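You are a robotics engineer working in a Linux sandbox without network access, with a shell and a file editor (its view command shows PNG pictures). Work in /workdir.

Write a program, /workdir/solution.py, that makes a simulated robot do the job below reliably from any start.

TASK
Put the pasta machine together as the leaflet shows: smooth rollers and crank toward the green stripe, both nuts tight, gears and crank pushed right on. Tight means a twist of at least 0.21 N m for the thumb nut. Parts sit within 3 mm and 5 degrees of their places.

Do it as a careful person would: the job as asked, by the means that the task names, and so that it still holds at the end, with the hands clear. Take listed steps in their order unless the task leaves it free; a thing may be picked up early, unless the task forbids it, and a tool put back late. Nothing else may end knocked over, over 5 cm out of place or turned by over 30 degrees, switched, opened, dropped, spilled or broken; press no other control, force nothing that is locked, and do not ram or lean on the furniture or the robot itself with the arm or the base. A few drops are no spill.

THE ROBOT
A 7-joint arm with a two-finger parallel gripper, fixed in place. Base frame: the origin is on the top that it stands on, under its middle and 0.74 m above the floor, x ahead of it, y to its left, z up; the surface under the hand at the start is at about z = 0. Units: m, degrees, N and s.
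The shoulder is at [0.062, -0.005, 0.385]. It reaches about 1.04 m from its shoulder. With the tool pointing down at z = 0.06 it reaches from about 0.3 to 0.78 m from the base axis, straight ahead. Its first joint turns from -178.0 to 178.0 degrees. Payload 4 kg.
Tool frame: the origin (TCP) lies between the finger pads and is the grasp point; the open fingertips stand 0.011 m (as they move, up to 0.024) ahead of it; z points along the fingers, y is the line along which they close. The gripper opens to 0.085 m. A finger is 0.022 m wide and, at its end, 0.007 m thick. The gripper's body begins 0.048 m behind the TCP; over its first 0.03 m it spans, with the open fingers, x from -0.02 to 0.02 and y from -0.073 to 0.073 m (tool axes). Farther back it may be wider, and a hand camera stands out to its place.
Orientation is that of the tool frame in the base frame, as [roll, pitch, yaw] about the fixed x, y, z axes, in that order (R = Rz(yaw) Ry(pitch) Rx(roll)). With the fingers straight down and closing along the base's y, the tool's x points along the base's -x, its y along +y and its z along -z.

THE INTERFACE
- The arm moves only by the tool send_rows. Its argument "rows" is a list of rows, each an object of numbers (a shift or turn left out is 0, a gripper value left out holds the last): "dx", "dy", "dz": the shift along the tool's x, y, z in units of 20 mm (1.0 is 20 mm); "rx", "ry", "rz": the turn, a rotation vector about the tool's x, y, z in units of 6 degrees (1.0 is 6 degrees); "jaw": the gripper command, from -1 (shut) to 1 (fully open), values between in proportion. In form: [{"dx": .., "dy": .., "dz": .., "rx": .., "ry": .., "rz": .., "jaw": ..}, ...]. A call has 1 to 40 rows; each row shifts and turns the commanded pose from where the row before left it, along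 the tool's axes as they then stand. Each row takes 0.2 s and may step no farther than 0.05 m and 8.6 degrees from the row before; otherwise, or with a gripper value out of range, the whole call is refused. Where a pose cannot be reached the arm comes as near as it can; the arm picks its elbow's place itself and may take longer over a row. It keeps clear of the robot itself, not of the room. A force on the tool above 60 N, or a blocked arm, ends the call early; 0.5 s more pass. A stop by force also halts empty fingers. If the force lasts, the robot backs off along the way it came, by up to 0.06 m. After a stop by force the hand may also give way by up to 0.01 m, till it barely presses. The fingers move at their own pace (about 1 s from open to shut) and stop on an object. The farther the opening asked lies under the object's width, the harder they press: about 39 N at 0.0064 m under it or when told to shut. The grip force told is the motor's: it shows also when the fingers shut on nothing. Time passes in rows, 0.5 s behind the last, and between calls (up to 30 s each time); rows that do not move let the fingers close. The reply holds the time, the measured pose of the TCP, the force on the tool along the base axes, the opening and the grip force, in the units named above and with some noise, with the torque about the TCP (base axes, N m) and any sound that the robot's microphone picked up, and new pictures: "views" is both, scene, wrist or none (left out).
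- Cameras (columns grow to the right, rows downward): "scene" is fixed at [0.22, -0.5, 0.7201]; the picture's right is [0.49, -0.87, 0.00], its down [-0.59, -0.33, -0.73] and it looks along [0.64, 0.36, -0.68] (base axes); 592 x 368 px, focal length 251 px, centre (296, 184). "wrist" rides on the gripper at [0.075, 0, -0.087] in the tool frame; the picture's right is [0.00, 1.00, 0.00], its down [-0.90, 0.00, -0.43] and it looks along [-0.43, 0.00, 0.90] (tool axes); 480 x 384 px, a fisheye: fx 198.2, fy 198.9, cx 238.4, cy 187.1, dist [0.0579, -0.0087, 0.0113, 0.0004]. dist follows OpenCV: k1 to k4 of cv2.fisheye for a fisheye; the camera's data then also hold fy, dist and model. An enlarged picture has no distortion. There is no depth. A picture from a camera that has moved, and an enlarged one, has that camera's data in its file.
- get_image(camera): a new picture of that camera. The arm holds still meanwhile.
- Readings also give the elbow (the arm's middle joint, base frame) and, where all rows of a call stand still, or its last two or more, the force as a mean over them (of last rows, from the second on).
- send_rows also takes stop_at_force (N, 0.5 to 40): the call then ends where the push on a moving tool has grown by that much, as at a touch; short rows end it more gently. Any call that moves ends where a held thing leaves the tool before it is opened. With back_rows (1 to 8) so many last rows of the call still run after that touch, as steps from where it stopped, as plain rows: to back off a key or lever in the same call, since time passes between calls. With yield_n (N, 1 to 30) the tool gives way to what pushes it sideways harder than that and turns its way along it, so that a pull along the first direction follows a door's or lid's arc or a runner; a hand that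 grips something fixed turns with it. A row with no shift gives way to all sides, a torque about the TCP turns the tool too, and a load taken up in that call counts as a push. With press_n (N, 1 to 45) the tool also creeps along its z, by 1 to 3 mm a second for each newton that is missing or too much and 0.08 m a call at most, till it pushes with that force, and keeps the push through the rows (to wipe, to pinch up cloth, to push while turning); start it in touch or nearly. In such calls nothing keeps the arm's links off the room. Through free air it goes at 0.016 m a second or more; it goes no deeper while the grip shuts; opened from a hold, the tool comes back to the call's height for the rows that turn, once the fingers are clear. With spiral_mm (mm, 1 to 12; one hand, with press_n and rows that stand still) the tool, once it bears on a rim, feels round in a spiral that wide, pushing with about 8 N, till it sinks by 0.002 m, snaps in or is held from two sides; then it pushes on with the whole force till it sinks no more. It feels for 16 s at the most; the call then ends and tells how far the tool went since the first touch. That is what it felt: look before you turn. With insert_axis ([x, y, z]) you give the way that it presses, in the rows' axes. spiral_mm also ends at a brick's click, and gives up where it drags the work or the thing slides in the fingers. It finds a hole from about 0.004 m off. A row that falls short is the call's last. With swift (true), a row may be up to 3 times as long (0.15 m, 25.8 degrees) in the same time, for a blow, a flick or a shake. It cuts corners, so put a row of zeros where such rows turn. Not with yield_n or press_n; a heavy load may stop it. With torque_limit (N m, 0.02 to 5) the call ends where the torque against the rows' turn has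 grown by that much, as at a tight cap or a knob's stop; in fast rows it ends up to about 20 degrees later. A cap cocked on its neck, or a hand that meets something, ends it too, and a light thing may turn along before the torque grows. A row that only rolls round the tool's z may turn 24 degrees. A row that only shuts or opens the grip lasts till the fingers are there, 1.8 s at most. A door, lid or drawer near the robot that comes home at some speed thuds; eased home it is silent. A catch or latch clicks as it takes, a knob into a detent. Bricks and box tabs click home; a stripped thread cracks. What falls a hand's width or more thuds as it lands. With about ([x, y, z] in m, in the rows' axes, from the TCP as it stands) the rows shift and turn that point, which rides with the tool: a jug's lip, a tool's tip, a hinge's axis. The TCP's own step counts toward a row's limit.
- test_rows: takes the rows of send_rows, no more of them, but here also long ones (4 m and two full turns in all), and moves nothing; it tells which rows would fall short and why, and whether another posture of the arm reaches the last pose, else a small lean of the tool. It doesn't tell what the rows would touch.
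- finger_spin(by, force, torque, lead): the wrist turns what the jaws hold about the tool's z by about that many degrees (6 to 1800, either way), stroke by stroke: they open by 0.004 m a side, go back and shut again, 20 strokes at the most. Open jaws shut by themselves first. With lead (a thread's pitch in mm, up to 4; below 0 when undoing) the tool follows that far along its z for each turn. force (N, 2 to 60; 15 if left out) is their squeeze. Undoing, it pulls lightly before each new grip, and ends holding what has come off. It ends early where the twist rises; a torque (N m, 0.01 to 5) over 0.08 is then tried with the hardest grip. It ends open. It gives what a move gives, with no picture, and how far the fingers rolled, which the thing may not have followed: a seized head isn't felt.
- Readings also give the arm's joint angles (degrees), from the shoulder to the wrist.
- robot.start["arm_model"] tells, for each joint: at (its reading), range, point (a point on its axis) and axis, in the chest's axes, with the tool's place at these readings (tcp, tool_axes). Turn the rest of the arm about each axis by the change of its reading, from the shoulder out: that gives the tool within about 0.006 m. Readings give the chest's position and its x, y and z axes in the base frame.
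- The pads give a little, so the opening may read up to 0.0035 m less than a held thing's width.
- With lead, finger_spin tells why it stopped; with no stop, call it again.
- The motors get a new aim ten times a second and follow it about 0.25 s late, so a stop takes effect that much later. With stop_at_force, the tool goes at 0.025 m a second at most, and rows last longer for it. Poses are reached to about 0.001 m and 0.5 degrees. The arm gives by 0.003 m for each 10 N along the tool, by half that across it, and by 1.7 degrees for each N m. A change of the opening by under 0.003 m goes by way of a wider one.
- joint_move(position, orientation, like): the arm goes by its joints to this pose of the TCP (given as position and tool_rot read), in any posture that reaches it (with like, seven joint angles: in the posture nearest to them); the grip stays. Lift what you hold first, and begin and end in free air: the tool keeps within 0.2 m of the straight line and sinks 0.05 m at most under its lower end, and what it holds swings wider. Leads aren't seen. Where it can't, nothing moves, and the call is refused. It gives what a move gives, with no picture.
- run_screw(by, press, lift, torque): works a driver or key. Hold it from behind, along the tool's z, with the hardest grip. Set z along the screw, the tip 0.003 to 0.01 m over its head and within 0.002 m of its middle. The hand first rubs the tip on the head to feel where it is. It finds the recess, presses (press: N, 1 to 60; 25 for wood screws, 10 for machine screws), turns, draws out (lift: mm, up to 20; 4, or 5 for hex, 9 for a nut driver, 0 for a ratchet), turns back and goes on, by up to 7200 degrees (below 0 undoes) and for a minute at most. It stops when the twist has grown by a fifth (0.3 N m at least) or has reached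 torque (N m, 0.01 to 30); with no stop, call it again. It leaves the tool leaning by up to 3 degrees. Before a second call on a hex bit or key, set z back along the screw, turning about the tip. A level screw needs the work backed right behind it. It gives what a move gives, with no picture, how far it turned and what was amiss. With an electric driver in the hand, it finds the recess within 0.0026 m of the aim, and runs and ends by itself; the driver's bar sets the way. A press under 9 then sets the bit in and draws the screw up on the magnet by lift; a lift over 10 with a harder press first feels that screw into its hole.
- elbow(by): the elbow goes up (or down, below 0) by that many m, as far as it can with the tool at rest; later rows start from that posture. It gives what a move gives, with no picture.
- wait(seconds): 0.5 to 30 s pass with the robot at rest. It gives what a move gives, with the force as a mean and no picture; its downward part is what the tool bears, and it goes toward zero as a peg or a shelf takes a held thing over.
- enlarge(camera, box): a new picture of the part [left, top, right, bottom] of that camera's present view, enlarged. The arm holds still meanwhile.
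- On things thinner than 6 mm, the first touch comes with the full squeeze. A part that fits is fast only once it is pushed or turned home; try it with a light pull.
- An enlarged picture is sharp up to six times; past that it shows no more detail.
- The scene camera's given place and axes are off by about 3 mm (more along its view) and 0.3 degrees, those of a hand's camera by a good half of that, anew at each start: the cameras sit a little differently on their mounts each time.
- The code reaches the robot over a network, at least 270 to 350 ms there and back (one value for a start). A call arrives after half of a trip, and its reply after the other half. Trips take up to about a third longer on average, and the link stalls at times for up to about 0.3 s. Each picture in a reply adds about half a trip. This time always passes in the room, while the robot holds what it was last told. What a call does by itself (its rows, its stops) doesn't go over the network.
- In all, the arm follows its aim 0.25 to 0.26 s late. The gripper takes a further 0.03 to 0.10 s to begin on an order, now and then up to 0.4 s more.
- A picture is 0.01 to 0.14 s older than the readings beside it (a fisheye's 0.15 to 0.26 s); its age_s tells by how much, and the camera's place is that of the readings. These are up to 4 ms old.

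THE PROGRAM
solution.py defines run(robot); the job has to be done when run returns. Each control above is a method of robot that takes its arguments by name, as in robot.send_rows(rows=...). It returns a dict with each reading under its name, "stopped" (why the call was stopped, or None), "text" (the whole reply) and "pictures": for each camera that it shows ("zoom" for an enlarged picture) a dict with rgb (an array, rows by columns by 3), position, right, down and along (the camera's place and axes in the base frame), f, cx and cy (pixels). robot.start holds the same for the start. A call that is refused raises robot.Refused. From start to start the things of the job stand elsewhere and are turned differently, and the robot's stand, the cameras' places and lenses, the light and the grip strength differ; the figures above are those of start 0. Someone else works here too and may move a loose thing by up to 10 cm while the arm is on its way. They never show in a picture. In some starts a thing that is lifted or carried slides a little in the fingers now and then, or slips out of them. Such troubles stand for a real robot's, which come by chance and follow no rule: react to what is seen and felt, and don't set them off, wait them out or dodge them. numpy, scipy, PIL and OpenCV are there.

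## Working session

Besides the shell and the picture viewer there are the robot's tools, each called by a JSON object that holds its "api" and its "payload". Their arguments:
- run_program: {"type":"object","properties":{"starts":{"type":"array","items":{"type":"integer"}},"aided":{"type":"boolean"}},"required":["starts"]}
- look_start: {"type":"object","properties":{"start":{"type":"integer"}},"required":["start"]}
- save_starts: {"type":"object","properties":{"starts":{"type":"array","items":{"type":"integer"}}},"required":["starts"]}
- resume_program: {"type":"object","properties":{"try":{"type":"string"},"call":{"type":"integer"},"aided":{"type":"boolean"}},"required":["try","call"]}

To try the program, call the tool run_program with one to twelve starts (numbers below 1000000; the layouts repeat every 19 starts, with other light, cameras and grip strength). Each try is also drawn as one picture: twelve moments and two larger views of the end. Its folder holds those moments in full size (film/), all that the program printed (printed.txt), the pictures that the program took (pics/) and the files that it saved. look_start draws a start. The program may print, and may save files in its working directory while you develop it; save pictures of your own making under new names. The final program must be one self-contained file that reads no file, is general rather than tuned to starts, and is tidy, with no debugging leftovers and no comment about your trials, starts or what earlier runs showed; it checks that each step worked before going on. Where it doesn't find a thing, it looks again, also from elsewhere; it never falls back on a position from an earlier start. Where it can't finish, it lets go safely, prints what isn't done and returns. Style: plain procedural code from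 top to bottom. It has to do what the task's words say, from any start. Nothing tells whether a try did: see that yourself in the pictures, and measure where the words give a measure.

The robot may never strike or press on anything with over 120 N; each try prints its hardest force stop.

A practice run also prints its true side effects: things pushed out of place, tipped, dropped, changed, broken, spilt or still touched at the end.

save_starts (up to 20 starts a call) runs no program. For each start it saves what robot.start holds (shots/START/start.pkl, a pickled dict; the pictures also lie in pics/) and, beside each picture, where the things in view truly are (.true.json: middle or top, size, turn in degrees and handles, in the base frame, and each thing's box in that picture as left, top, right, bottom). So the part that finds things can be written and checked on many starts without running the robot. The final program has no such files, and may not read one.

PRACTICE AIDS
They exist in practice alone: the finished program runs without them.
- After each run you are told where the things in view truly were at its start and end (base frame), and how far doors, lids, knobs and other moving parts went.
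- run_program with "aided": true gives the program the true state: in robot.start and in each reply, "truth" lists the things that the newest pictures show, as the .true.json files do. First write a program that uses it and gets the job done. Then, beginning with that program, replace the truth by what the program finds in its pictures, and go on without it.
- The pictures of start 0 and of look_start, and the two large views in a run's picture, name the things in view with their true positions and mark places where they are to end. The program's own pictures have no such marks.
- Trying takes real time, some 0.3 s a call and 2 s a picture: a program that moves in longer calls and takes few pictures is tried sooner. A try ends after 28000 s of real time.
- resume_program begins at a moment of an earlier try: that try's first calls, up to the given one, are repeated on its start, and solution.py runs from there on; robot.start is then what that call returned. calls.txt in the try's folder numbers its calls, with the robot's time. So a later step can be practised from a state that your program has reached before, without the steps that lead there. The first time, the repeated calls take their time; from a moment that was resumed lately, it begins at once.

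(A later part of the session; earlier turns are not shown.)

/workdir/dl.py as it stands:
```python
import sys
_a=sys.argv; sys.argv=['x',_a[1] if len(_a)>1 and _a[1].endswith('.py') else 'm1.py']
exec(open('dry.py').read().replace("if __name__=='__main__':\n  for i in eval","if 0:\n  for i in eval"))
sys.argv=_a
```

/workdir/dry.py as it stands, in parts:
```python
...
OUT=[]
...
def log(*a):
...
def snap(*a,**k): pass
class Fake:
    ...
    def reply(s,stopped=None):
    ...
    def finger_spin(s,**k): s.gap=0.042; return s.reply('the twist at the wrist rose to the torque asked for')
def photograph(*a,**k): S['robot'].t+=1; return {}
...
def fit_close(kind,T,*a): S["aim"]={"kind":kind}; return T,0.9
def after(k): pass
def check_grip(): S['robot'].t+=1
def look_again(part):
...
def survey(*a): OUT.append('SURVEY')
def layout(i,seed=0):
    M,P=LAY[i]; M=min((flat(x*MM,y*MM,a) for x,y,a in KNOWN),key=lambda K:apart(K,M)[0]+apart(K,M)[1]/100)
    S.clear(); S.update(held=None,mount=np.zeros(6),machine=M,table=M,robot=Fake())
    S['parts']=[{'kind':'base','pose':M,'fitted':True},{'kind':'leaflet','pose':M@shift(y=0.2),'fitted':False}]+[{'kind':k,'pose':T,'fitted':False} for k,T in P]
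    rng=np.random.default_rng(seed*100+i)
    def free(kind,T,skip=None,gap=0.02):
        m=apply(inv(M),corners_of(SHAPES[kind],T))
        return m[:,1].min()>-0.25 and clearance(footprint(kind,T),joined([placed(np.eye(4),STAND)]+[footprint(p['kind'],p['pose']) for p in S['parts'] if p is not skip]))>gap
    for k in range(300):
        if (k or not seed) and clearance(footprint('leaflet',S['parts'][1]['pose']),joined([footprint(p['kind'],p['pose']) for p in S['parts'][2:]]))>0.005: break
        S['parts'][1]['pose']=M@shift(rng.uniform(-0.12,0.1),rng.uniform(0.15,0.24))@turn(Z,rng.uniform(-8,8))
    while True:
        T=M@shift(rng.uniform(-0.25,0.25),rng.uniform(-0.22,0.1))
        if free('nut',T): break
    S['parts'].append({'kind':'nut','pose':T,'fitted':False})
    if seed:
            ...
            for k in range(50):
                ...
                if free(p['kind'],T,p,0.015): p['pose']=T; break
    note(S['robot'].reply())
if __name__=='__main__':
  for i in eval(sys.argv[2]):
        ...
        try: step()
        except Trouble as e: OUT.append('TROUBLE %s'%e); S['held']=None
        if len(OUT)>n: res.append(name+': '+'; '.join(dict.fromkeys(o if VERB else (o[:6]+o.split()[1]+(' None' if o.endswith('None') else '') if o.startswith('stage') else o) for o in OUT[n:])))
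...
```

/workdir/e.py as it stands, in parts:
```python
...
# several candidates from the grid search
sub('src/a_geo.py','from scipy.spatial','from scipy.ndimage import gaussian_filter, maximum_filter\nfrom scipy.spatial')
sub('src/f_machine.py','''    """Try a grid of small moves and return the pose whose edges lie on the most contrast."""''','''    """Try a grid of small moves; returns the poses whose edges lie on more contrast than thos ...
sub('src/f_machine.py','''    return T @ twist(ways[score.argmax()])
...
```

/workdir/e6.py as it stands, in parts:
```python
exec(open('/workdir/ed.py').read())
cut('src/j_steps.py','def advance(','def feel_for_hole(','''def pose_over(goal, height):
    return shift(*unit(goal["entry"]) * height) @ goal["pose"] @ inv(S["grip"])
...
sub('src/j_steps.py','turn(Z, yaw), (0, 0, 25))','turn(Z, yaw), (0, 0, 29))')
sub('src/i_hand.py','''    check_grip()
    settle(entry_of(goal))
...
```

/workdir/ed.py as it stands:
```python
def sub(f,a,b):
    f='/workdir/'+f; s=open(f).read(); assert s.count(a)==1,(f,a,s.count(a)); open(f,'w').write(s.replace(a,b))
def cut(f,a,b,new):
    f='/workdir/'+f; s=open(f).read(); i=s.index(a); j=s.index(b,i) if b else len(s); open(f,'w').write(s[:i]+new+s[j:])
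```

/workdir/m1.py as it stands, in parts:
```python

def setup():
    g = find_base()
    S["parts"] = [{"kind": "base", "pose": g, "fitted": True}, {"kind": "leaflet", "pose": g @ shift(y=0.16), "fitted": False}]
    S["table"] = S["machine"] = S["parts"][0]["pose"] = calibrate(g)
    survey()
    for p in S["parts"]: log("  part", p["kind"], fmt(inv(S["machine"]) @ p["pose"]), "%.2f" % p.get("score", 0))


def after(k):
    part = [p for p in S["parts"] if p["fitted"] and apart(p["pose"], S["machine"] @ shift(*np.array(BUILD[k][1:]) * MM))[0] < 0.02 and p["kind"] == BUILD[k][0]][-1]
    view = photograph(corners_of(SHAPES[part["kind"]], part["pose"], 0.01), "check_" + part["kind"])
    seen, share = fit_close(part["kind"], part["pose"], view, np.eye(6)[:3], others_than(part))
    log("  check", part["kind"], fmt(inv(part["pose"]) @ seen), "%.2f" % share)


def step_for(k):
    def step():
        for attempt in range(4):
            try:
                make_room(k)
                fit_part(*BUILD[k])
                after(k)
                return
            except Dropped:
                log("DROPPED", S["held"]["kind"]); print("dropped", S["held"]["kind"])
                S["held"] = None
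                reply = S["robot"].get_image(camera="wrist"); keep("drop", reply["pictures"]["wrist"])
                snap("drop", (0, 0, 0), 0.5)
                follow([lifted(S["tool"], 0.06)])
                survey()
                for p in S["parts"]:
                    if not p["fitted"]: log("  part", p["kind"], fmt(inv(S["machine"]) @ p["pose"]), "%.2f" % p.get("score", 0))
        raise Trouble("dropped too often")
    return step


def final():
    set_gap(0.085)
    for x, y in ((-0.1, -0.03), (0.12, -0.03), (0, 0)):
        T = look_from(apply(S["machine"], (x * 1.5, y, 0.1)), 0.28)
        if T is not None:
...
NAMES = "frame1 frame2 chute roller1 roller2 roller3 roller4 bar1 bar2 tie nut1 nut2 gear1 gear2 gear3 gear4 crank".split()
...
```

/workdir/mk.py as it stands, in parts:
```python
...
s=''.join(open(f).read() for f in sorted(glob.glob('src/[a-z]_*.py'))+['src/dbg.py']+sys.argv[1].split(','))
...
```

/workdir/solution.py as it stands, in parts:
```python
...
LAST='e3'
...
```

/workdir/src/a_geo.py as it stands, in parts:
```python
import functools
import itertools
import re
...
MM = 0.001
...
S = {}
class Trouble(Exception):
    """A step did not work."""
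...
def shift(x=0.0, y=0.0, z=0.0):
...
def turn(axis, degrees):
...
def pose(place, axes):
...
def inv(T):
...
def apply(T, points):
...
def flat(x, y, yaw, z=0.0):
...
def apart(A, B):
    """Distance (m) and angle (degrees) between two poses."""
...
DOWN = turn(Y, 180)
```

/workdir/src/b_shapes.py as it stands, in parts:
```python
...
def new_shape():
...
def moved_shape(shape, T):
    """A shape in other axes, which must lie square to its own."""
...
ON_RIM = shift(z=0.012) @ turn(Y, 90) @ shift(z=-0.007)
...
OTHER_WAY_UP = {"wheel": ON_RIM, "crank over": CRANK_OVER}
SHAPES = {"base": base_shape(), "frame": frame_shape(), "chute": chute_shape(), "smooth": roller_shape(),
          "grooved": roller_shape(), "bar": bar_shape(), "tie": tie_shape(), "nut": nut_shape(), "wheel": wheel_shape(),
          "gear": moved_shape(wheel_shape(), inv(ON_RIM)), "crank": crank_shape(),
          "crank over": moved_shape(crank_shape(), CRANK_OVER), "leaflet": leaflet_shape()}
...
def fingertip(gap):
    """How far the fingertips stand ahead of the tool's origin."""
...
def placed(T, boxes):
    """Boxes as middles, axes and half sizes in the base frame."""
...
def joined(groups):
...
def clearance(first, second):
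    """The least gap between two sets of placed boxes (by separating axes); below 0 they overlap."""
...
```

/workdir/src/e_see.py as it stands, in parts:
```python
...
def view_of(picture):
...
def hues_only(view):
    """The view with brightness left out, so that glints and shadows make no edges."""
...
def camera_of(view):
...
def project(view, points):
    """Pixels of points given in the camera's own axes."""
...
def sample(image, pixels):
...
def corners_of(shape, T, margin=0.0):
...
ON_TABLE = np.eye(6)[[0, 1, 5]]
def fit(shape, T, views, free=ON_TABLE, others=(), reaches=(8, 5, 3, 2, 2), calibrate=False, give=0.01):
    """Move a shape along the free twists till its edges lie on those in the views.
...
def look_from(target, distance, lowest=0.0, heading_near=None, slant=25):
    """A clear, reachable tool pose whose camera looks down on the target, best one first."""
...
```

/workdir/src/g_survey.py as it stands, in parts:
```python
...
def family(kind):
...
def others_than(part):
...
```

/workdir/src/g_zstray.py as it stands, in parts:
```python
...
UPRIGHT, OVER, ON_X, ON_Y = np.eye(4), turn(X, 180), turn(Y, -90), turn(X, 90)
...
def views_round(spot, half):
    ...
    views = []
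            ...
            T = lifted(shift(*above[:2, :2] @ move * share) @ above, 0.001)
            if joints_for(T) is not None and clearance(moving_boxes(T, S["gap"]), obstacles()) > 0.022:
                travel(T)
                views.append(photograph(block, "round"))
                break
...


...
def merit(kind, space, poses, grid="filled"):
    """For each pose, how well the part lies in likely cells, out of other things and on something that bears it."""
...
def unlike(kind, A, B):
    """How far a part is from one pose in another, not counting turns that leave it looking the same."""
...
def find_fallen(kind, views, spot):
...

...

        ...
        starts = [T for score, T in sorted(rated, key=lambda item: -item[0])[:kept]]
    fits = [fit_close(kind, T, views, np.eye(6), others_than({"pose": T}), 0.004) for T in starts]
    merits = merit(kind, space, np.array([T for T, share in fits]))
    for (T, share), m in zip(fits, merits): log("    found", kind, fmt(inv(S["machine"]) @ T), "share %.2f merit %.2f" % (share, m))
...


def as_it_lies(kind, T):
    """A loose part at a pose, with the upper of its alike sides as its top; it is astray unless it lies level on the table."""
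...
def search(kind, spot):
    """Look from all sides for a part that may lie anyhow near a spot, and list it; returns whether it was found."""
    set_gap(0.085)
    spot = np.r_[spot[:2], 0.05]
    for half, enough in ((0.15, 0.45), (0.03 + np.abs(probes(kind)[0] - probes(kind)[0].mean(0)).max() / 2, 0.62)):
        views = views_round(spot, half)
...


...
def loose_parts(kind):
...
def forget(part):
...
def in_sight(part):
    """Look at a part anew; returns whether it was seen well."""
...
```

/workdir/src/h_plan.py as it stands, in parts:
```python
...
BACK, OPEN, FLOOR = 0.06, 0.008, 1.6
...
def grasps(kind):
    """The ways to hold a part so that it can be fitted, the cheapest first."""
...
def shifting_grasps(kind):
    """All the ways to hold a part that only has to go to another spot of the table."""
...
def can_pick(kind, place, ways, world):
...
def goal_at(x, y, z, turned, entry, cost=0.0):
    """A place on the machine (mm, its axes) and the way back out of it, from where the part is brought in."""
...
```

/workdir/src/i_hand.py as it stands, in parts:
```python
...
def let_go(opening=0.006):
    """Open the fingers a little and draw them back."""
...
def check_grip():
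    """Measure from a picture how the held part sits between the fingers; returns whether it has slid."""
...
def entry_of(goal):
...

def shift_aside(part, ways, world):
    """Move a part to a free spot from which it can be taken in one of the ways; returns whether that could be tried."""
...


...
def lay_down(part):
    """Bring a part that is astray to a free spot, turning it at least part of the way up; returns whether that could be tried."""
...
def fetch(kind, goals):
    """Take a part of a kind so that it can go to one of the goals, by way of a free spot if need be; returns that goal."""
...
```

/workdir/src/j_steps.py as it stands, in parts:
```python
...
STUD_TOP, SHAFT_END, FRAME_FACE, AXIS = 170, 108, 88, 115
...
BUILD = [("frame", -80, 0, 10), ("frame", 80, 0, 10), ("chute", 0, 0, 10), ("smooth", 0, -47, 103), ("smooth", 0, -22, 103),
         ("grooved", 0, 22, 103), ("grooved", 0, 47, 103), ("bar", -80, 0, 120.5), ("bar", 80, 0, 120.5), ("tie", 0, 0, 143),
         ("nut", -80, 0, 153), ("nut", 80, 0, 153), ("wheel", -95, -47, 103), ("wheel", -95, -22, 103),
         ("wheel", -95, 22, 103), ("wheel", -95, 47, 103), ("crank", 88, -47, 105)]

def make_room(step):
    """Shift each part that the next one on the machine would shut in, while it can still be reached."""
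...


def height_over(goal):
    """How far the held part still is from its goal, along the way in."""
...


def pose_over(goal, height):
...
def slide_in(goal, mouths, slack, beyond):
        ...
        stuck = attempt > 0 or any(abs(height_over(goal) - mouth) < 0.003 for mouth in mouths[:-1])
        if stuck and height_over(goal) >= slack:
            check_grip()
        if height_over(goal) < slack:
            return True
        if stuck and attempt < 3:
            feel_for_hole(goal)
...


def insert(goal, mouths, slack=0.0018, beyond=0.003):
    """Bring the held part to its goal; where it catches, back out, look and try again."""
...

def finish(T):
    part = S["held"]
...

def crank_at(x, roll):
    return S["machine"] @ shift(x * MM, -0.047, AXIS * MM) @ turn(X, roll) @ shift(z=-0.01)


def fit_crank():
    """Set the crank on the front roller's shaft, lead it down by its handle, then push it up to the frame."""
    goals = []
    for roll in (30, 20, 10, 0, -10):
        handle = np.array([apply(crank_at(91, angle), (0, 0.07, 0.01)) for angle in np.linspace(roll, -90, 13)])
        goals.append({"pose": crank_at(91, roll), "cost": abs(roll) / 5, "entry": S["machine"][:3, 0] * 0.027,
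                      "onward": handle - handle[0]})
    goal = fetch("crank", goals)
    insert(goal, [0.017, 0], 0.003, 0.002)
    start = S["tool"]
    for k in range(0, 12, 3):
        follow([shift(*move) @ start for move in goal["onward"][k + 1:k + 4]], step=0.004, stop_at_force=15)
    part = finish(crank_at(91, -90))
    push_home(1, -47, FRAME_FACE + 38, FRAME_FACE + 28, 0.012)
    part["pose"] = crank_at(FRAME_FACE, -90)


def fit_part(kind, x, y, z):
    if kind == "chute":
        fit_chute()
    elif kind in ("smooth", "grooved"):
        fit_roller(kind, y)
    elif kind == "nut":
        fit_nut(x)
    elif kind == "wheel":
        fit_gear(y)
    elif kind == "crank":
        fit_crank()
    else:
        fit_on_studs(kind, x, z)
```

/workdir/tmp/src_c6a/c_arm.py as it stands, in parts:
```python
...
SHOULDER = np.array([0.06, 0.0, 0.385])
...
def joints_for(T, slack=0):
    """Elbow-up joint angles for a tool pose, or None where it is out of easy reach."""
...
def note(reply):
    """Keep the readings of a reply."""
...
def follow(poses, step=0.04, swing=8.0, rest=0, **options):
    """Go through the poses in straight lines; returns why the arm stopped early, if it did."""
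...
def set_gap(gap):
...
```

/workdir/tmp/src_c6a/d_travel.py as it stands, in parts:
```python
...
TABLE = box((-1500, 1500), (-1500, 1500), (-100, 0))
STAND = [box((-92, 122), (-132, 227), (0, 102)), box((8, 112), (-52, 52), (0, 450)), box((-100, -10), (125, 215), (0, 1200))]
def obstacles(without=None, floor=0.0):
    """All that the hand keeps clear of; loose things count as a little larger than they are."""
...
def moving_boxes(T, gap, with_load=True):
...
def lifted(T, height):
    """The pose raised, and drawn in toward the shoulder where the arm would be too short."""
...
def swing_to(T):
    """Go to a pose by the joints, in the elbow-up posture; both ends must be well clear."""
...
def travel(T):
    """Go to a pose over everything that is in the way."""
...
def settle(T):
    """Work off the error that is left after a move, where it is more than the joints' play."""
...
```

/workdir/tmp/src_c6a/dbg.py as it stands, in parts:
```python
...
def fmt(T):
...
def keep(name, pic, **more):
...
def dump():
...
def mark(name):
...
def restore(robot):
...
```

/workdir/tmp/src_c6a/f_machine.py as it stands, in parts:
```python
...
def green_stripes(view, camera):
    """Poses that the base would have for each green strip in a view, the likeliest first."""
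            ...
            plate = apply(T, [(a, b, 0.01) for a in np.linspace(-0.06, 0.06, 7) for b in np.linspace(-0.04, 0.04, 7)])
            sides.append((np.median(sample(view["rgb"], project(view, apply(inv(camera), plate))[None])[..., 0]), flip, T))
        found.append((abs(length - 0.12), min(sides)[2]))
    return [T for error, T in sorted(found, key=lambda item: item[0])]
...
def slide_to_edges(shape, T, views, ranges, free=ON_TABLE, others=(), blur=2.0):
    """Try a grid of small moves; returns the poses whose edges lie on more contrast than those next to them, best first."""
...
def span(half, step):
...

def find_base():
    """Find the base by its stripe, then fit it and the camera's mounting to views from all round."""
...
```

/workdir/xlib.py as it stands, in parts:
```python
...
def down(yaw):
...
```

```bash
cd /workdir && cp -r src tmp/src_c7a && cat > e7.py <<'E'
exec(open('/workdir/ed.py').read())
# --- machine finding, reusable
sub('src/f_machine.py','''            sides.append((np.median(sample(view["rgb"], project(view, apply(inv(camera), plate))[None])[..., 0]), flip, T))
''','''            redness = np.median(sample(view["rgb"], project(view, apply(inv(camera), plate))[None])[..., 0])
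            sides.append((apart(T, S["machine"])[1] if "machine" in S else redness, flip, T))
''')
cut('src/f_machine.py','def find_base():',None,'''def fitted_parts():
    return [part for part in S["parts"] if part["fitted"] and part["kind"] != "base"]


def move_machine(T):
    """Take the machine, with all that is fitted on it, to stand at a new pose."""
    if not S["parts"]:
        S["parts"] = [{"kind": "base", "pose": T, "fitted": True, "astray": False},
                      {"kind": "leaflet", "pose": T @ shift(y=0.16), "fitted": False, "astray": False}]
    for part in S["parts"]:
        if part["fitted"]:
            part["pose"] = T @ inv(S.get("machine", T)) @ part["pose"]
    S["machine"] = T


def machine_shape():
    """The base and all that is fitted on it as one shape."""
    shapes = [SHAPES["base"]] + [moved_shape(SHAPES[part["kind"]], inv(S["machine"]) @ part["pose"]) for part in fitted_parts()]
    return {key: [item for shape in shapes for item in shape[key]] for key in new_shape()}


def rough_places():
    """Look for the green stripe from one spot after another; yields each pose at which a nearer view shows the machine."""
    shape = machine_shape()
    for spot in ((0.5, 0), (0.45, 0.3), (0.45, -0.3), (0.65, 0)):
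        follow([lifted(S["tool"], max(0.41 - S["tool"][2, 3], 0))])
        T = look_from(np.r_[spot, 0], 0.48, 0.38)
        if T is None or not swing_to(T):
            continue
        wide = S["robot"].get_image(camera="wrist")["pictures"]["wrist"]
        keep("wide", wide)
        wide, scene = view_of(wide), view_of(S["robot"].start["pictures"]["scene"])
        for guess in green_stripes(wide, camera_of(wide))[:2] + green_stripes(scene, scene["told"])[:1]:
            T = look_from(guess[:3, 3], 0.44, 0.33)
            if T is None:
                continue
            travel(T)
            view = photograph(corners_of(SHAPES["base"], guess, 0.03), "base")
            guess = (green_stripes(view, camera_of(view)) + [guess])[0]
            view = hues_only(view)
            guess = slide_to_edges(shape, guess, [view], (span(0.012, 0.002), span(0.008, 0.002), span(0.07, 0.014)))[0]
            guess, share = fit(shape, guess, [view])
            log("base guess", fmt(guess), share)
            if share > 0.3:
                yield guess


def calibrate():
    """Fit the base and the hand camera's mounting to views from all round; returns whether they agree."""
    T, views = S["machine"], []
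    azimuth = np.degrees(np.arctan2(T[1, 3], T[0, 3] - SHOULDER[0]))
    for swing in (-135, -45, 45, 135) if S["joints"][6] < 0 else (135, 45, -45, -135):
        travel(flat(*T[:2, 3], azimuth + swing - 180, 0.24) @ DOWN @ shift(x=-0.03))
        set_gap(0.085)
        views.append(photograph(apply(T, [(x, y, 0.01) for x in (-0.11, 0.11) for y in (-0.08, 0.08)]), "cal"))
        for side in (-1, 1):
            views.append(photograph(apply(T, [(0.08 * side, 0, 0.16)]), "caltip"))
    mount, others = S["mount"], fitted_parts()
    T = fit(SHAPES["base"], T, [hues_only(view) for view in views[::3]], ON_TABLE, others, (12, 8, 5, 3), calibrate=True)[0]
    T, share = fit(SHAPES["base"], T, views, ON_TABLE, others, (4, 3, 2.5, 2, 2), calibrate=True)
    log("cal", fmt(T), share, S["mount"][:3] * 1000, np.degrees(S["mount"][3:]))
    if share > 0.55:
        move_machine(T)
    else:
        S["mount"] = mount
    return share > 0.55


def locate_machine():
    """Find where the machine stands: at its last known place if it is still there, else by its stripe."""
    if "machine" in S and calibrate():
        return
    for guess in rough_places():
        move_machine(guess)
        if calibrate():
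            S.setdefault("table", S["machine"])
            return
    raise Trouble("the base with its green stripe was not found")
''')
# --- search
sub('src/g_zstray.py','''            if joints_for(T) is not None and clearance(moving_boxes(T, S["gap"]), obstacles()) > 0.022:
                travel(T)
''','''            if joints_for(T) is not None and clearance(moving_boxes(T, 0.085), obstacles()) > 0.022:
                travel(T)
                if not views:
                    set_gap(0.085)
''')
sub('src/g_zstray.py','''    set_gap(0.085)
    spot = np.r_[spot[:2], 0.05]
''','''    spot = np.r_[spot[:2], 0.05]
''')
sub('src/g_zstray.py','''    fits = [fit_close(kind, T, views, np.eye(6), others_than({"pose": T}), 0.004) for T in starts]
''','''    places = [place_of(step) @ OTHER_WAY_UP.get(name, UPRIGHT) for step, (name, *_) in enumerate(BUILD) if family(name) == kind]
    starts += [T for T in places if merit(kind, space, T[None])[0] > 0]
    fits = [fit_close(kind, T, views, np.eye(6), others_than({"pose": T}), 0.004) for T in starts]
''')
# --- hand
sub('src/i_hand.py','''def shift_aside(part, ways, world):''','''def put_back():
    """Open the hand; what is still in it is first brought back toward its old place and lowered till it rests."""
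    part = S["held"]
    if S["gap"] > 0.003:
        S["width"] = S["gap"]
        with contextlib.suppress(Trouble):
            travel(entry_of({"pose": part["pose"], "entry": Z * 0.04}))
        follow([shift(z=-S["tool"][2, 3]) @ S["tool"]], step=0.004, stop_at_force=3)
    part["pose"] = S["tool"] @ S["grip"]
    let_go(OPEN)
    return part


def shift_aside(part, ways, world):''')
sub('src/a_geo.py','import functools\n','import contextlib\nimport functools\n')
# --- steps
cut('src/j_steps.py','def make_room(step):','def height_over','''def crank_at(x, roll):
    return S["machine"] @ shift(x * MM, -0.047, AXIS * MM) @ turn(X, roll) @ shift(z=-0.01)


def place_of(step):
    kind, x, y, z = BUILD[step]
    return crank_at(x, -90) if kind == "crank" else S["machine"] @ shift(x * MM, y * MM, z * MM)


def found_in_place(step):
    """The part that is already where a step wants it, or None; a gear or the crank need only be on its shaft."""
    kind, x = BUILD[step][:2]
    outward = np.arange(0, 0.017 if kind in ("wheel", "crank") else 0.001, 0.002) * np.sign(x)
    for part in S["parts"]:
        if family(part["kind"]) == family(kind) and (part["fitted"] or part["astray"]):
            T = part["pose"] @ inv(ON_RIM) if part["kind"] == "gear" else part["pose"]
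            if min(unlike(kind, T, place_of(step) @ shift(x=out)) for out in outward) < (0.01 if kind == "crank" else 0.0035):
                return part
    return None


def make_room(step):
    """Lay down parts that fell while they were shifted; shift each that the step's part would shut in, while it can be reached."""
    built = [placed(place_of(k), SHAPES[BUILD[k][0]]["boxes"]) for k in range(len(BUILD))]
    ground = [placed(np.eye(4), [TABLE] + STAND)]
    ground += [placed(part["pose"], SHAPES[part["kind"]]["boxes"]) for part in S["parts"] if part["kind"] in ("base", "leaflet")]
    for kind in sorted({family(kind) for kind, *place in BUILD[step + 1:]}):
        for part in loose_parts(kind):
            if part["astray"]:
                if kind != family(BUILD[step][0]) and in_sight(part):
                    lay_down(part)
                continue
            ways = [way for way in shifting_grasps(part["kind"]) if way["cost"] < 55]
            now, then = (can_pick(part["kind"], part["pose"], ways, joined(ground + built[:n])) for n in (step, step + 1))
            if now and not then and in_sight(part):
                shift_aside(part, [way for way in ways if way["cost"] < 15], joined([obstacles(part)] + built))


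''')
sub('src/j_steps.py','''        if stuck and height_over(goal) >= slack:
            check_grip()
        if height_over(goal) < slack:
            return True
''','''        slid = stuck and height_over(goal) >= slack and check_grip()
        if slid or height_over(goal) < slack:
            return height_over(goal) < slack
''')
cut('src/j_steps.py','def finish(T):',None,'''def leave_at(T):
    """Let go of the held part and list it as fitted."""
    part = S["held"]
    let_go()
    part.update(pose=T, fitted=True, astray=False)
    return part


def set_on_studs(kind, x, z):
    """Slide a frame, a bearing bar or the tie bar down the studs."""
    over = STUD_TOP + (26 if kind == "frame" else 12) - z
    goal = fetch(kind, [goal_at(x, 0, z, turned, (0, 0, over)) for turned in BOTH_WAYS])
    lugs = 13.5 * MM * (kind == "bar")
    insert(goal, [(STUD_TOP - z) * MM - lugs] + ([lugs + 0.002] if lugs else []) + [0])
    return leave_at(goal["pose"])


def set_chute():
    goal = fetch("chute", [goal_at(0, 0, 10, turned, (0, 0, 170)) for turned in BOTH_WAYS])
    insert(goal, [0.004, 0])
    return leave_at(goal["pose"])


def set_roller(kind, y):
    """Lower a roller into its slots; beside another the hand leans away from that, and lets go a little early if it must."""
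    goals = [goal_at(0, y, AXIS + higher, turn(X, roll) @ turned @ shift(z=-0.012), (0, 0, 42 - higher), abs(roll) / 3 + 3 * higher)
             for turned in BOTH_WAYS for roll in (0, -20, -28, -35, -45, -55, 20, 35, 45) for higher in (0, 3, 6, 9, 12)]
    goal = fetch(kind, goals)
    still_in = np.linalg.norm(goal["entry"]) - 0.042
    insert(goal, [0.029 + still_in, 0.02 + still_in, 0], 0.003, 0.001)
    return leave_at(S["machine"] @ shift(0, y * MM, 0.103))


def set_nut(x):
    """Set a nut on its stud; the fingers stay on it."""
    goal = fetch("nut", [goal_at(x, 0, 153, turn(Z, yaw), (0, 0, 29)) for yaw in range(0, 360, 18)])
    insert(goal, [0.017, 0.009], 0.011)
    return S["held"]


def set_gear(y):
    """Set a gear on the end of its shaft."""
    goal = fetch("wheel", [goal_at(-SHAFT_END - 1, y, AXIS, turned @ shift(z=-0.012), (-15, 0, 0)) for turned in BOTH_WAYS])
    insert(goal, [0.006, 0], -0.001, 0.0025)
    return leave_at(goal["pose"])


def set_crank():
    """Set the crank on the front roller's shaft, its arm level or nearly so, and lead it by its handle till it hangs down."""
    goals = []
    for rise in (30, 20, 10, 0, -10):
        for roll, hanging in ((rise, -90), (180 - rise, 270)):
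            handle = np.array([apply(crank_at(91, angle), (0, 0.07, 0.01)) for angle in np.linspace(roll, hanging, 13)])
            goals.append({"pose": crank_at(91, roll), "cost": abs(rise) / 5, "entry": S["machine"][:3, 0] * 0.027,
                          "onward": handle - handle[0]})
    goal = fetch("crank", goals)
    insert(goal, [0.017, 0], 0.003, 0.002)
    path = [shift(*move) @ pose_over(goal, height_over(goal)) for move in goal["onward"]]
    for k in range(0, 12, 3):
        follow(path[k + 1:k + 4], step=0.004, stop_at_force=15)
    settle(path[-1])
    part = leave_at(crank_at(91, -90))
    part["kind"] = "crank"
    return part


def set_part(kind, x, y, z):
    if kind == "chute":
        return set_chute()
    if kind in ("smooth", "grooved"):
        return set_roller(kind, y)
    if kind == "nut":
        return set_nut(x)
    if kind == "wheel":
        return set_gear(y)
    return set_crank() if kind == "crank" else set_on_studs(kind, x, z)


def tighten(part, seat):
    """Spin a nut down its stud; returns whether it came tight on its seat."""
    if S["held"] is None:
        way = min(grasps("nut"), key=lambda way: apart(seat @ way["pose"], S["tool"])[1])
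        S["grip"] = inv(way["pose"])
        set_gap(way["width"] + OPEN)
        travel(shift(z=0.04) @ seat @ way["pose"])
        follow([seat @ way["pose"]], step=0.005, stop_at_force=5)
    S["held"], tight = None, False
    part.update(pose=seat, fitted=True, astray=False)
    for attempt in range(6):
        why = note(S["robot"].finger_spin(by=1800, force=20, torque=0.3, lead=1.25))["stopped"] or ""
        height = (S["tool"] @ S["grip"])[2, 3] - seat[2, 3]
        log("  nut over %.1f" % (height / MM), why)
        slipped_at = re.search(r"about ([\\d.]+) N m", why)
        tight = height < 0.004 and ("rose to the torque" in why or bool(slipped_at) and float(slipped_at.group(1)) > 0.25)
        if tight or height < -0.005:
            break
    follow([S["tool"] @ shift(z=-0.04)], step=0.012)
    return tight


def push_home(side, y, home):
    """Push a part along its shaft with the sides of the fingers; returns whether they met its face at home (mm from the middle)."""
    poses = [[S["machine"] @ shift(side * (x + 11) * MM, y * MM, 0.108) @ turn(Z, yaw) @ DOWN @ shift(z=-fingertip(0.012))
              for x in (home + 20, home - 5)] for yaw in (0, 180)]
    poses = [pair for pair in poses if all(joints_for(T) is not None for T in pair)]
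    if not poses:
        raise Trouble("it cannot be reached to be pushed on")
    outside, inside = min(poses, key=lambda pair: apart(pair[0], S["tool"])[1])
    set_gap(0.012)
    travel(shift(z=0.03) @ outside)
    follow([outside], step=0.005, rest=1, stop_at_force=5)
    for force in (5, 8, 11):
        follow([inside], step=0.0015, stop_at_force=force)
        reached = side * apply(inv(S["machine"]), S["tool"][:3, 3])[0] / MM - 11
        log("  pushed to %.1f" % reached)
        if reached < home + 1.2:
            break
    follow([outside, shift(z=0.04) @ outside], step=0.01)
    return home - 3 < reached < home + 2


def fasten(part, step):
    """Tighten a nut, or push a gear or the crank right on; returns whether that was felt to work."""
    kind, x, y, z = BUILD[step]
    if kind == "nut":
        return tighten(part, place_of(step))
    felt = kind not in ("wheel", "crank") or push_home(np.sign(x), y, FRAME_FACE + (28 if kind == "crank" else 14))
    part.update(kind=kind, pose=place_of(step), fitted=True, astray=False)
    return felt


def seen_in_place(part):
    """Whether a picture shows the machine where it stood and the part in its place."""
    corners = np.vstack([corners_of(SHAPES[part["kind"]], part["pose"], 0.01), corners_of(SHAPES["base"], S["machine"])])
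    view = photograph(corners, "check_" + part["kind"])
    machine, whole = fit(machine_shape(), S["machine"], [view])
    free = np.eye(6)[:4 if part["kind"] == "crank" else 3]
    seen, share = fit_close(part["kind"], part["pose"], [view], free, others_than(part), 0.002)
    log("  check", part["kind"], fmt(inv(part["pose"]) @ seen), "%.2f" % share, "machine", fmt(inv(S["machine"]) @ machine), "%.2f" % whole)
    moved = max(apart(machine, S["machine"])[0], apart(seen, part["pose"])[0])
    return moved < 0.003 and whole > 0.35 and share > (0.35 if part["kind"] == "crank" else 0.5)


def look_for_anew(part):
    """Find the machine again, and a part that does not seem to be in its place on it."""
    spot = forget(part)
    locate_machine()
    find_again(part["kind"], [spot])


def recover(mishap):
    """Find a part that was dropped; after any other mishap, free the hand and look over the machine and the table anew."""
    log("MISHAP", repr(mishap), S["held"] and S["held"]["kind"])
    if S["held"]:
        part = put_back()
        find_again(part["kind"], [forget(part)])
    if not isinstance(mishap, Dropped):
        locate_machine()
        survey()


def build_step(step):
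    """Do one of the leaflet's steps and check it; after a mishap, begin the step anew."""
    mishap, patience = None, 8
    while patience > 0:
        try:
            if mishap is not None:
                recover(mishap)
                mishap = None
            found = found_in_place(step)
            if found is None:
                make_room(step)
            part = found or set_part(*BUILD[step])
            if fasten(part, step) and (found or seen_in_place(part)):
                return
            patience -= 2
            look_for_anew(part)
        except Trouble as trouble:
            mishap = trouble
            patience -= 1 if isinstance(trouble, Dropped) else 3
    raise mishap or Trouble("it would not go right into its place")


def check_gears():
    """Look at the gears once more, now that the crank is on, and put right any that has come off."""
    T = look_from(apply(S["machine"], (-0.11, 0, 0.11)), 0.22)
    if T is not None:
        travel(T)
    steps = [step for step, (kind, *place) in enumerate(BUILD) if kind == "wheel"]
    for step in [step for step in steps if not seen_in_place(found_in_place(step))]:
        look_for_anew(found_in_place(step))
        build_step(step)
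''')
open('/workdir/src/k_main.py','w').write('''

# ---------------------------------------------------------------- the job

def withdraw():
    """Let go safely of anything that is held, and raise the hand clear of the work."""
    if S["held"]:
        put_back()
    with contextlib.suppress(Trouble):
        travel(lifted(S["tool"], max(0.32 - S["tool"][2, 3], 0)))


def run(robot):
    S.clear()
    S.update(robot=robot, parts=[], held=None, mount=np.zeros(6))
    note(robot.start)
    S["lens"] = view_of(robot.start["pictures"]["wrist"])
    to_do = ["fitting a " + NAMES[family(kind)] for kind, *place in BUILD] + ["the last check of the gears"]
    try:
        locate_machine()
        survey()
        for step in range(len(BUILD)):
            build_step(step)
            to_do.pop(0)
        check_gears()
        print("The pasta machine is put together.")
    except (Trouble, robot.Refused) as trouble:
        print("Stopped at %s: %s. Not done: %s." % (to_do[0], trouble, ", ".join(to_do)))
    withdraw()
''')
open('/workdir/m1.py','w').write('''

def setup():
    locate_machine()
    survey()
    for p in S["parts"]: log("  part", p["kind"], fmt(inv(S["machine"]) @ p["pose"]), "%.2f" % p.get("score", 0))


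def final():
    check_gears()
    withdraw()
    print("done")
STEP_NAMES = "frame1 frame2 chute roller1 roller2 roller3 roller4 bar1 bar2 tie nut1 nut2 gear1 gear2 gear3 gear4 crank".split()
STEPS = [("setup", setup)] + [(n, functools.partial(build_step, k)) for k, n in enumerate(STEP_NAMES)] + [("final", final)]
_recover, _anew = recover, look_for_anew
def recover(mishap):
    print("mishap", S.get("step"), type(mishap).__name__[0], "" if isinstance(mishap, Dropped) else str(mishap)[:60], S["held"] and S["held"]["kind"])
    snap("mishap", (0, 0, 0), 0.4)
    _recover(mishap)
def look_for_anew(part):
    print("doubt", S.get("step")); log("DOUBT")
    _anew(part)


def run(robot):
    S.update(parts=[], held=None, mount=np.zeros(6))
    first = restore(robot)
    note(robot.start)
    if first is None:
        S["lens"] = view_of(robot.start["pictures"]["wrist"])
        S["scene"] = {k: v for k, v in view_of(robot.start["pictures"]["scene"]).items() if k not in ("rgb", "tones")}
    elif "machine" in S:
        S.setdefault("table", S["machine"])
        for p in S["parts"]: p.setdefault("astray", False)
    names = [n for n, f in STEPS]
    try:
        for name, step in STEPS[names.index(first) if first else 0:names.index(LAST) + 1 if "LAST" in globals() else None]:
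            S["step"] = name
            mark(name)
            step()
        mark("end")
    except Exception as e:
        import traceback
        log("TROUBLE", traceback.format_exc()); print("TROUBLE", name, repr(e))
        dump()
        snap("trouble", (0, 0, 0), 0.5); keep("trouble", S["robot"].get_image(camera="wrist")["pictures"]["wrist"])
    dump()
''')
sub('dry.py','''def after(k): pass
''','''def seen_in_place(part): return True
def locate_machine(): pass
def recover(mishap): raise RuntimeError(str(mishap))
def find_again(*a): raise Trouble('find_again')
_push=push_home
def push_home(*a): _push(*a); return True
_spin=tighten
def tighten(*a): S['robot'].z=a[1][2,3]; return _spin(*a)
''')
sub('dry.py',"""    note(S['robot'].reply())
""","""    for p in S['parts']: p['astray']=False
    note(S['robot'].reply())
""")
sub('dry.py',"except Trouble as e: OUT.append","except (Trouble,RuntimeError) as e: OUT.append")
sub('dry.py',"def check_grip(): S['robot'].t+=1","def check_grip(): S['robot'].t+=1; return False")
E
python3 e7.py && python3 mk.py m1.py && time ./dall.sh 0
```

```text
0 cpu 15 sim 898 chute: chute None; bar; drag-105
1 cpu 18 sim 959 chute: chute | roller1: tie | nut1: nut | crank: crank
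2 cpu 15 sim 923 nut2: nut | crank: crank
3 cpu 15 sim 869 roller1: tie
4 cpu 22 sim 883 nut1: nut | nut2: nut
5 cpu 20 sim 939 nut1: nut | crank: crank
6 cpu 20 sim 925 roller1: tie | nut1: nut
7 cpu 17 sim 866 chute: chute None; drag45 | roller4: bar
8 cpu 14 sim 889 nut1: nut
9 cpu 16 sim 924 roller1: tie | nut1: nut
10 cpu 17 sim 970 chute: chute None; drag45; chute | roller1: tie | crank: crank
11 cpu 19 sim 1012 chute: chute | nut1: nut | crank: crank
12 cpu 19 sim 957 chute: chute | roller1: tie | crank: crank
13 cpu 20 sim 888 roller1: tie | crank: crank
14 cpu 19 sim 876 chute: chute None; drag-75 | roller1: tie
15 cpu 16 sim 863 chute: chute
16 cpu 14 sim 850 nut1: nut
17 cpu 15 sim 969 chute: chute | roller1: tie | crank: crank
18 cpu 18 sim 998 chute: chute | roller1: tie | nut2: nut | crank: crank
real	2m54.819s
user	5m29.045s
sys	0m0.280s
```

```bash
cd /workdir && cat > t21.py <<'E'
# dry test of recovering parts that lie anyhow:  t21.py CASES SEEDS
import sys
ARGS=sys.argv[1:]; sys.argv=['x']
exec(open('st.py').read())
_forget=forget; LASTF=[]
def forget(part): LASTF.append(part); return _forget(part)
def find_again(kind,spots):
    p=LASTF.pop(); p['fresh']=True; p['tries']=0; S['parts'].append(p); OUT.append('search')
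def draw_out(): follow([shift(z=0.03)@S['tool']]); return True
def rest(kind,side):
    T=side; c=corners_of(SHAPES[kind],T); m=(c.min(0)+c.max(0))/2
    return shift(-m[0],-m[1],-c[:,2].min())@T
CASES={'frame_flat':(0,'frame',shift(z=-0.003)@turn(Y,2.8)@rest('frame',ON_X)),'frame_end':(0,'frame',rest('frame',ON_Y)),'frame_over':(0,'frame',rest('frame',OVER)),
 'bar_over':(7,'bar',rest('bar',OVER)),'bar_side':(7,'bar',rest('bar',ON_X)),'tie_side':(9,'tie',rest('tie',ON_Y)),'nut_rim':(10,'nut',rest('nut',ON_X)),
 'crank_hub':(16,'crank',rest('crank',ON_X)),'crank_over':(16,'crank',rest('crank',OVER)),'gear_tilt':(12,'gear',shift(z=0.004)@turn(X,25)),
 'chute_slope':(2,'chute',shift(z=0.04)@turn(X,130)@shift(z=-0.02))}
ONM={'bar_shafts':(7,'bar',shift(-0.098,0,0.119-0.0135)),'tie_rollers':(9,'tie',shift(0,0.0,0.127)@turn(Z,70)),'nut_rollers':(10,'nut',shift(0.03,-0.034,0.127)),
 'nut_plate':(10,'nut',shift(0.1,0.068,0.01)),'nut_stud':(10,'nut',shift(-0.08,0,0.161)),'roller_chute':(3,'smooth',shift(0,-0.06,0.0)@shift(z=0.012)@turn(Z,0)@shift(y=-0.03,z=-0.012)),
 'roller_top':(3,'smooth',shift(0,-0.008,0.116)@turn(Z,4)),'roller_slot2':(3,'smooth',shift(0,-0.022,0.103)),'gear_plate':(12,'gear',shift(-0.102,0.02,0.014)),
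 'gear_by':(12,'gear',shift(-0.125,0.02,0.0)),'crank_by':(16,'crank',shift(0.115,-0.05,0.0)),'chute_top':(2,'chute',shift(0,0,0.124)@turn(Z,20)),'frame_plate':(1,'frame',shift(0.04,0,0.01))}
def setup_case(i,step,seed):
    layout(i,0)
    for k in range(step):
        kind=BUILD[k][0]; p=min(loose_parts(kind),key=lambda p:apart(p['pose'],S['machine'])[0]); p.update(kind=kind,pose=place_of(k),fitted=True)
names=list(CASES)+list(ONM) if ARGS[0]=='all' else ARGS[0].split(',')
for name in names:
  res=[]
  for seed in eval(ARGS[1]):
    step,kind,T=(CASES|ONM)[name]; rng=np.random.default_rng(seed); i=seed%19
    setup_case(i,step,seed); _forget(loose_parts(kind)[0])
    if name in CASES:
        while True:
            U=S['machine']@flat(rng.uniform(-0.3,0.3),rng.uniform(-0.2,0.1),rng.uniform(0,360))@T
            w=obstacles(); w=tuple(a[1:] for a in w)
            if clearance(placed(U,SHAPES[kind]['boxes']),w)>0.01 and 0.25<np.linalg.norm(U[:2,3]-SHOULDER[:2])<0.7: break
    else: U=S['machine']@T
    part=dict(as_it_lies(kind,U),fresh=True); S['parts'].append(part)
    for o in loose_parts(kind):
        if o is not part: o.update(fitted=True,kind=o['kind'])
    OUT.clear(); t=time.time()
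    try: build_step(step); ok='ok'
    except (Trouble,RuntimeError) as e: ok='FAIL '+str(e)[:30]
    lays=[o.split()[2]+('-' if o.endswith('None') else '') if o.startswith('stage lay') else 's' if o=='search' else o.split()[1]+('-' if o.endswith('None') else '*') for o in OUT if o!='unreachable']
    res.append('%d:%s[%s]%.0fs'%(i,ok,','.join(lays)[:60],time.time()-t))
  print(name,' '.join(res),flush=True)
E
(timeout 560 python3 t21.py frame_flat,frame_end,frame_over,bar_over,bar_side,tie_side,nut_rim,crank_hub,crank_over,gear_tilt,chute_slope "[0,1,21]" > tmp/o1.txt 2>&1 &
timeout 560 python3 t21.py bar_shafts,tie_rollers,nut_rollers,nut_plate,nut_stud,roller_chute,roller_top,roller_slot2,gear_plate,gear_by,crank_by,chute_top,frame_plate "[0,1,21]" > tmp/o2.txt 2>&1; wait); cat tmp/o1.txt tmp/o2.txt
```

```text
/workdir/src/i_hand.py:208: UserWarning: Gimbal lock detected. Setting third angle to zero since it is not possible to uniquely determine all angles.
  tried = lay_down(part)
/workdir/src/j_steps.py:115: UserWarning: Gimbal lock detected. Setting third angle to zero since it is not possible to uniquely determine all angles.
  goal = fetch(kind, [goal_at(x, 0, z, turned, (0, 0, over)) for turned in BOTH_WAYS])
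bar_shafts 0:FAIL it could not be taken[bar-,bar-,gear*,s,bar-,bar-,nut*,s,bar-,bar-,nut*,s,bar-,bar]66s 1:FAIL no clear way for the hand[bar-,bar]10s 2:FAIL it could not be taken[bar-,bar,s,bar-,bar,s,bar-,bar,s,bar-,bar,s,bar-,bar,s,bar-,]93s
tie_rollers 0:ok[]0s 1:ok[]0s 2:ok[]0s
nut_rollers 0:ok[]0s 1:ok[]0s 2:ok[]0s
nut_plate 0:FAIL it could not be taken[nut-,crank*,s,nut-]5s 1:ok[nut]4s 2:ok[nut]3s
nut_stud 0:ok[]0s 1:ok[]0s 2:ok[]0s
roller_chute 0:ok[smooth*]1s 1:FAIL it could not be taken[smooth-,tie-,smooth-,tie-,gear*,smooth-,tie-,gear*,smooth-,t]11s 2:ok[smooth*]1s
roller_top 0:ok[]0s 1:ok[tie*]1s 2:ok[]0s
roller_slot2 0:ok[]0s 1:ok[tie*]1s 2:ok[]0s
gear_plate 0:ok[wheel-,gear]9s 1:FAIL no clear way for the hand[wheel-,gear]8s 2:ok[wheel,s,wheel]7s
gear_by 0:ok[]1s 1:ok[]1s 2:ok[]1s
crank_by 0:ok[crank*]1s 1:ok[]0s 2:ok[]0s
chute_top 0:ok[]1s 1:ok[]0s 2:ok[]0s
frame_plate 0:ok[]0s 1:ok[]0s 2:ok[]1s
```

```bash
cd /workdir && sed -i 's/^import sys$/import sys,warnings; warnings.simplefilter("ignore")/' t21.py && cat > tmp/p1.py <<'E'
import sys,cProfile,pstats,signal
sys.argv=['x','frame_flat','[0]']
src=open('t21.py').read()
def boom(*a): raise KeyboardInterrupt
signal.signal(signal.SIGALRM,boom); signal.alarm(60)
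pr=cProfile.Profile()
try:
    pr.enable(); exec(src)
except KeyboardInterrupt: pass
pr.disable(); print(OUT[:20])
pstats.Stats(pr).sort_stats('cumtime').print_stats(14)
E
python3 tmp/p1.py 2>&1 | cut -c1-170 | grep -v "^$" | head -30
```

```text
frame_flat 0:ok[frame]10s
["stage lay frame (0.024, 65, '(16.9 0.0 49.5 | -0.0 -55.4 180.0)', '(-220.0 120.0 0.0 | 0.0 0.0 -90.0)')"]
         9218418 function calls (9198480 primitive calls) in 14.952 seconds
   Ordered by: cumulative time
   List reduced from 2380 to 14 due to restriction <14>
   ncalls  tottime  percall  cumtime  percall filename:lineno(function)
    417/1    0.012    0.000   15.053   15.053 {built-in method builtins.exec}
        1    0.000    0.000   10.196   10.196 /workdir/src/j_steps.py:265(build_step)
        1    0.000    0.000    9.831    9.831 /workdir/src/j_steps.py:170(set_part)
        1    0.000    0.000    9.831    9.831 /workdir/src/j_steps.py:112(set_on_studs)
        1    0.000    0.000    9.717    9.717 /workdir/src/i_hand.py:186(fetch)
        1    0.001    0.001    9.571    9.571 /workdir/src/i_hand.py:134(lay_down)
        1    2.392    2.392    6.629    6.629 /workdir/src/h_plan.py:136(holds_from_any_side)
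    99658    0.502    0.000    2.563    0.000 /workdir/src/b_shapes.py:210(placed)
     4419    0.150    0.000    2.466    0.001 /workdir/src/d_travel.py:9(obstacles)
     2797    0.013    0.000    2.428    0.001 /workdir/src/h_plan.py:178(room_for)
     7677    0.769    0.000    2.241    0.000 /workdir/src/b_shapes.py:220(clearance)
     1819    0.017    0.000    1.752    0.001 /workdir/src/h_plan.py:190(room_to_pick)
3212/1711    0.005    0.000    1.714    0.001 {built-in method builtins.any}
   412876    1.700    0.000    1.700    0.000 {method 'reduce' of 'numpy.ufunc' objects}
```

```bash
cd /workdir && python3 - <<'E'
exec(open('/workdir/ed.py').read())
sub('t21.py',"""        while True:
            U=S['machine']@flat(rng.uniform(-0.3,0.3),rng.uniform(-0.2,0.1),rng.uniform(0,360))@T
            w=obstacles(); w=tuple(a[1:] for a in w)
""","""        w=obstacles(); w=tuple(a[1:] for a in w)
        for n in range(99999):
            k=0.3+n/3000; U=S['machine']@flat(rng.uniform(-k,k),rng.uniform(-0.2,0.1),rng.uniform(0,360))@T
""")
sub('t21.py',">0.01 and",">0.004 and")
sub('t21.py',"except (Trouble,RuntimeError) as e: ok='FAIL '+str(e)[:30]","except (Trouble,RuntimeError) as e:\n        ok='FAIL '+str(e)[:30]\n        if '-t' in ARGS: import traceback; traceback.print_exc(); print('\\n'.join(OUT))")
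E
(timeout 500 python3 t21.py frame_flat,frame_end,frame_over,bar_over,bar_side,tie_side,nut_rim,crank_hub,crank_over,gear_tilt,chute_slope "[0,1,21]" > tmp/o1.txt 2>&1 &
(timeout 200 python3 t21.py bar_shafts,gear_plate "[1]" -t;  timeout 200 python3 t21.py bar_shafts "[2]" -t) 2>&1 | grep -v "^    \|^$" | cut -c1-200 | head -70 > tmp/o2.txt; wait); cat tmp/o1.txt tmp/o2.txt
```

```text
frame_flat 0:FAIL it could not be taken[frame-,bar*,s,frame-,grooved*,s,frame-,grooved*,s,frame-]29s 1:FAIL it could not be taken[frame-,smooth*,s,frame-,chute-]15s 2:ok[frame]8s
frame_end 0:ok[frame]7s 1:ok[]1s 2:FAIL it could not be taken[frame-,bar-,crank-,grooved*,s,frame-,bar-,crank-,gear*,s,fra]15s
frame_over 0:FAIL it could not be taken[frame-,bar*,s,frame-,gear*,s,frame-,smooth*,s,frame-,nut*,s,]18s 1:FAIL it could not be taken[frame-,smooth*,s,frame-,nut*,s,frame-,gear*,s,frame-,tie*,s,]28s 2:FAIL it could not be taken[frame-,bar-,crank-,grooved*,s,frame-,bar-,crank-,gear*,s,fra]14s
bar_over 0:FAIL it could not be taken[bar-,bar,s,bar-,bar,s,bar-,bar,s,bar-,bar,s,bar-,bar,s,bar-,]82s 1:FAIL it could not be taken[bar-,bar,s,bar-,bar,s,bar-,bar,s,bar-,bar,s,bar-,bar,s,bar-,]79s 2:ok[bar-,bar,s,bar-,bar,s,bar,s]27s
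Traceback (most recent call last):
  File "/workdir/t21.py", line 41, in <module>
  File "/workdir/src/j_steps.py", line 271, in build_step
  File "<string>", line 38, in recover
RuntimeError: no clear way for the hand
stage lay bar None
stage lay bar (0.032600000000000004, 97, '(-20.2 -34.5 5.9 | 0.0 55.7 180.0)', '(-220.0 -149.0 8.0 | 90.0 90.0 0.0)')
bar_shafts 1:FAIL no clear way for the hand[bar-,bar]11s
Traceback (most recent call last):
  File "/workdir/t21.py", line 41, in <module>
  File "/workdir/src/j_steps.py", line 271, in build_step
  File "<string>", line 38, in recover
RuntimeError: it could not be taken
stage lay wheel None
stage lay gear None
gear_plate 1:FAIL it could not be taken[wheel-,gear-]6s
Traceback (most recent call last):
  File "/workdir/t21.py", line 41, in <module>
  File "/workdir/src/j_steps.py", line 271, in build_step
  File "<string>", line 38, in recover
RuntimeError: it could not be taken
stage lay bar None
stage lay bar (0.032600000000000004, 97, '(-20.2 -34.5 5.9 | 0.0 -55.7 0.0)', '(-249.5 -125.5 8.0 | -30.0 90.0 0.0)')
search
stage lay bar None
stage lay bar (0.032600000000000004, 40, '(-18.0 34.5 0.4 | 180.0 -88.6 180.0)', '(-280.0 -171.0 8.0 | -90.0 90.0 0.0)')
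search
stage lay bar None
stage lay bar (0.032600000000000004, 40, '(-17.9 34.5 1.9 | 0.0 -89.1 0.0)', '(-280.0 -171.0 8.0 | -90.0 90.0 0.0)')
search
stage lay bar None
stage lay bar (0.032600000000000004, 41, '(-18.4 -34.5 1.5 | 0.0 -88.6 0.0)', '(-280.0 -171.0 8.0 | -90.0 90.0 0.0)')
search
stage lay bar None
stage lay bar (0.032600000000000004, 41, '(-18.6 34.5 -0.0 | 180.0 -88.9 180.0)', '(-280.0 -171.0 8.0 | -90.0 90.0 0.0)')
search
stage lay bar None
stage lay bar (0.032600000000000004, 41, '(-18.1 -34.5 0.2 | 180.0 -89.3 180.0)', '(-280.0 -171.0 8.0 | -90.0 90.0 0.0)')
search
stage lay bar None
stage lay bar (0.032600000000000004, 40, '(-17.5 34.5 0.0 | 180.0 -89.8 180.0)', '(-280.0 -171.0 8.0 | -90.0 90.0 0.0)')
search
bar_shafts 2:FAIL it could not be taken[bar-,bar,s,bar-,bar,s,bar-,bar,s,bar-,bar,s,bar-,bar,s,bar-,]84s
```

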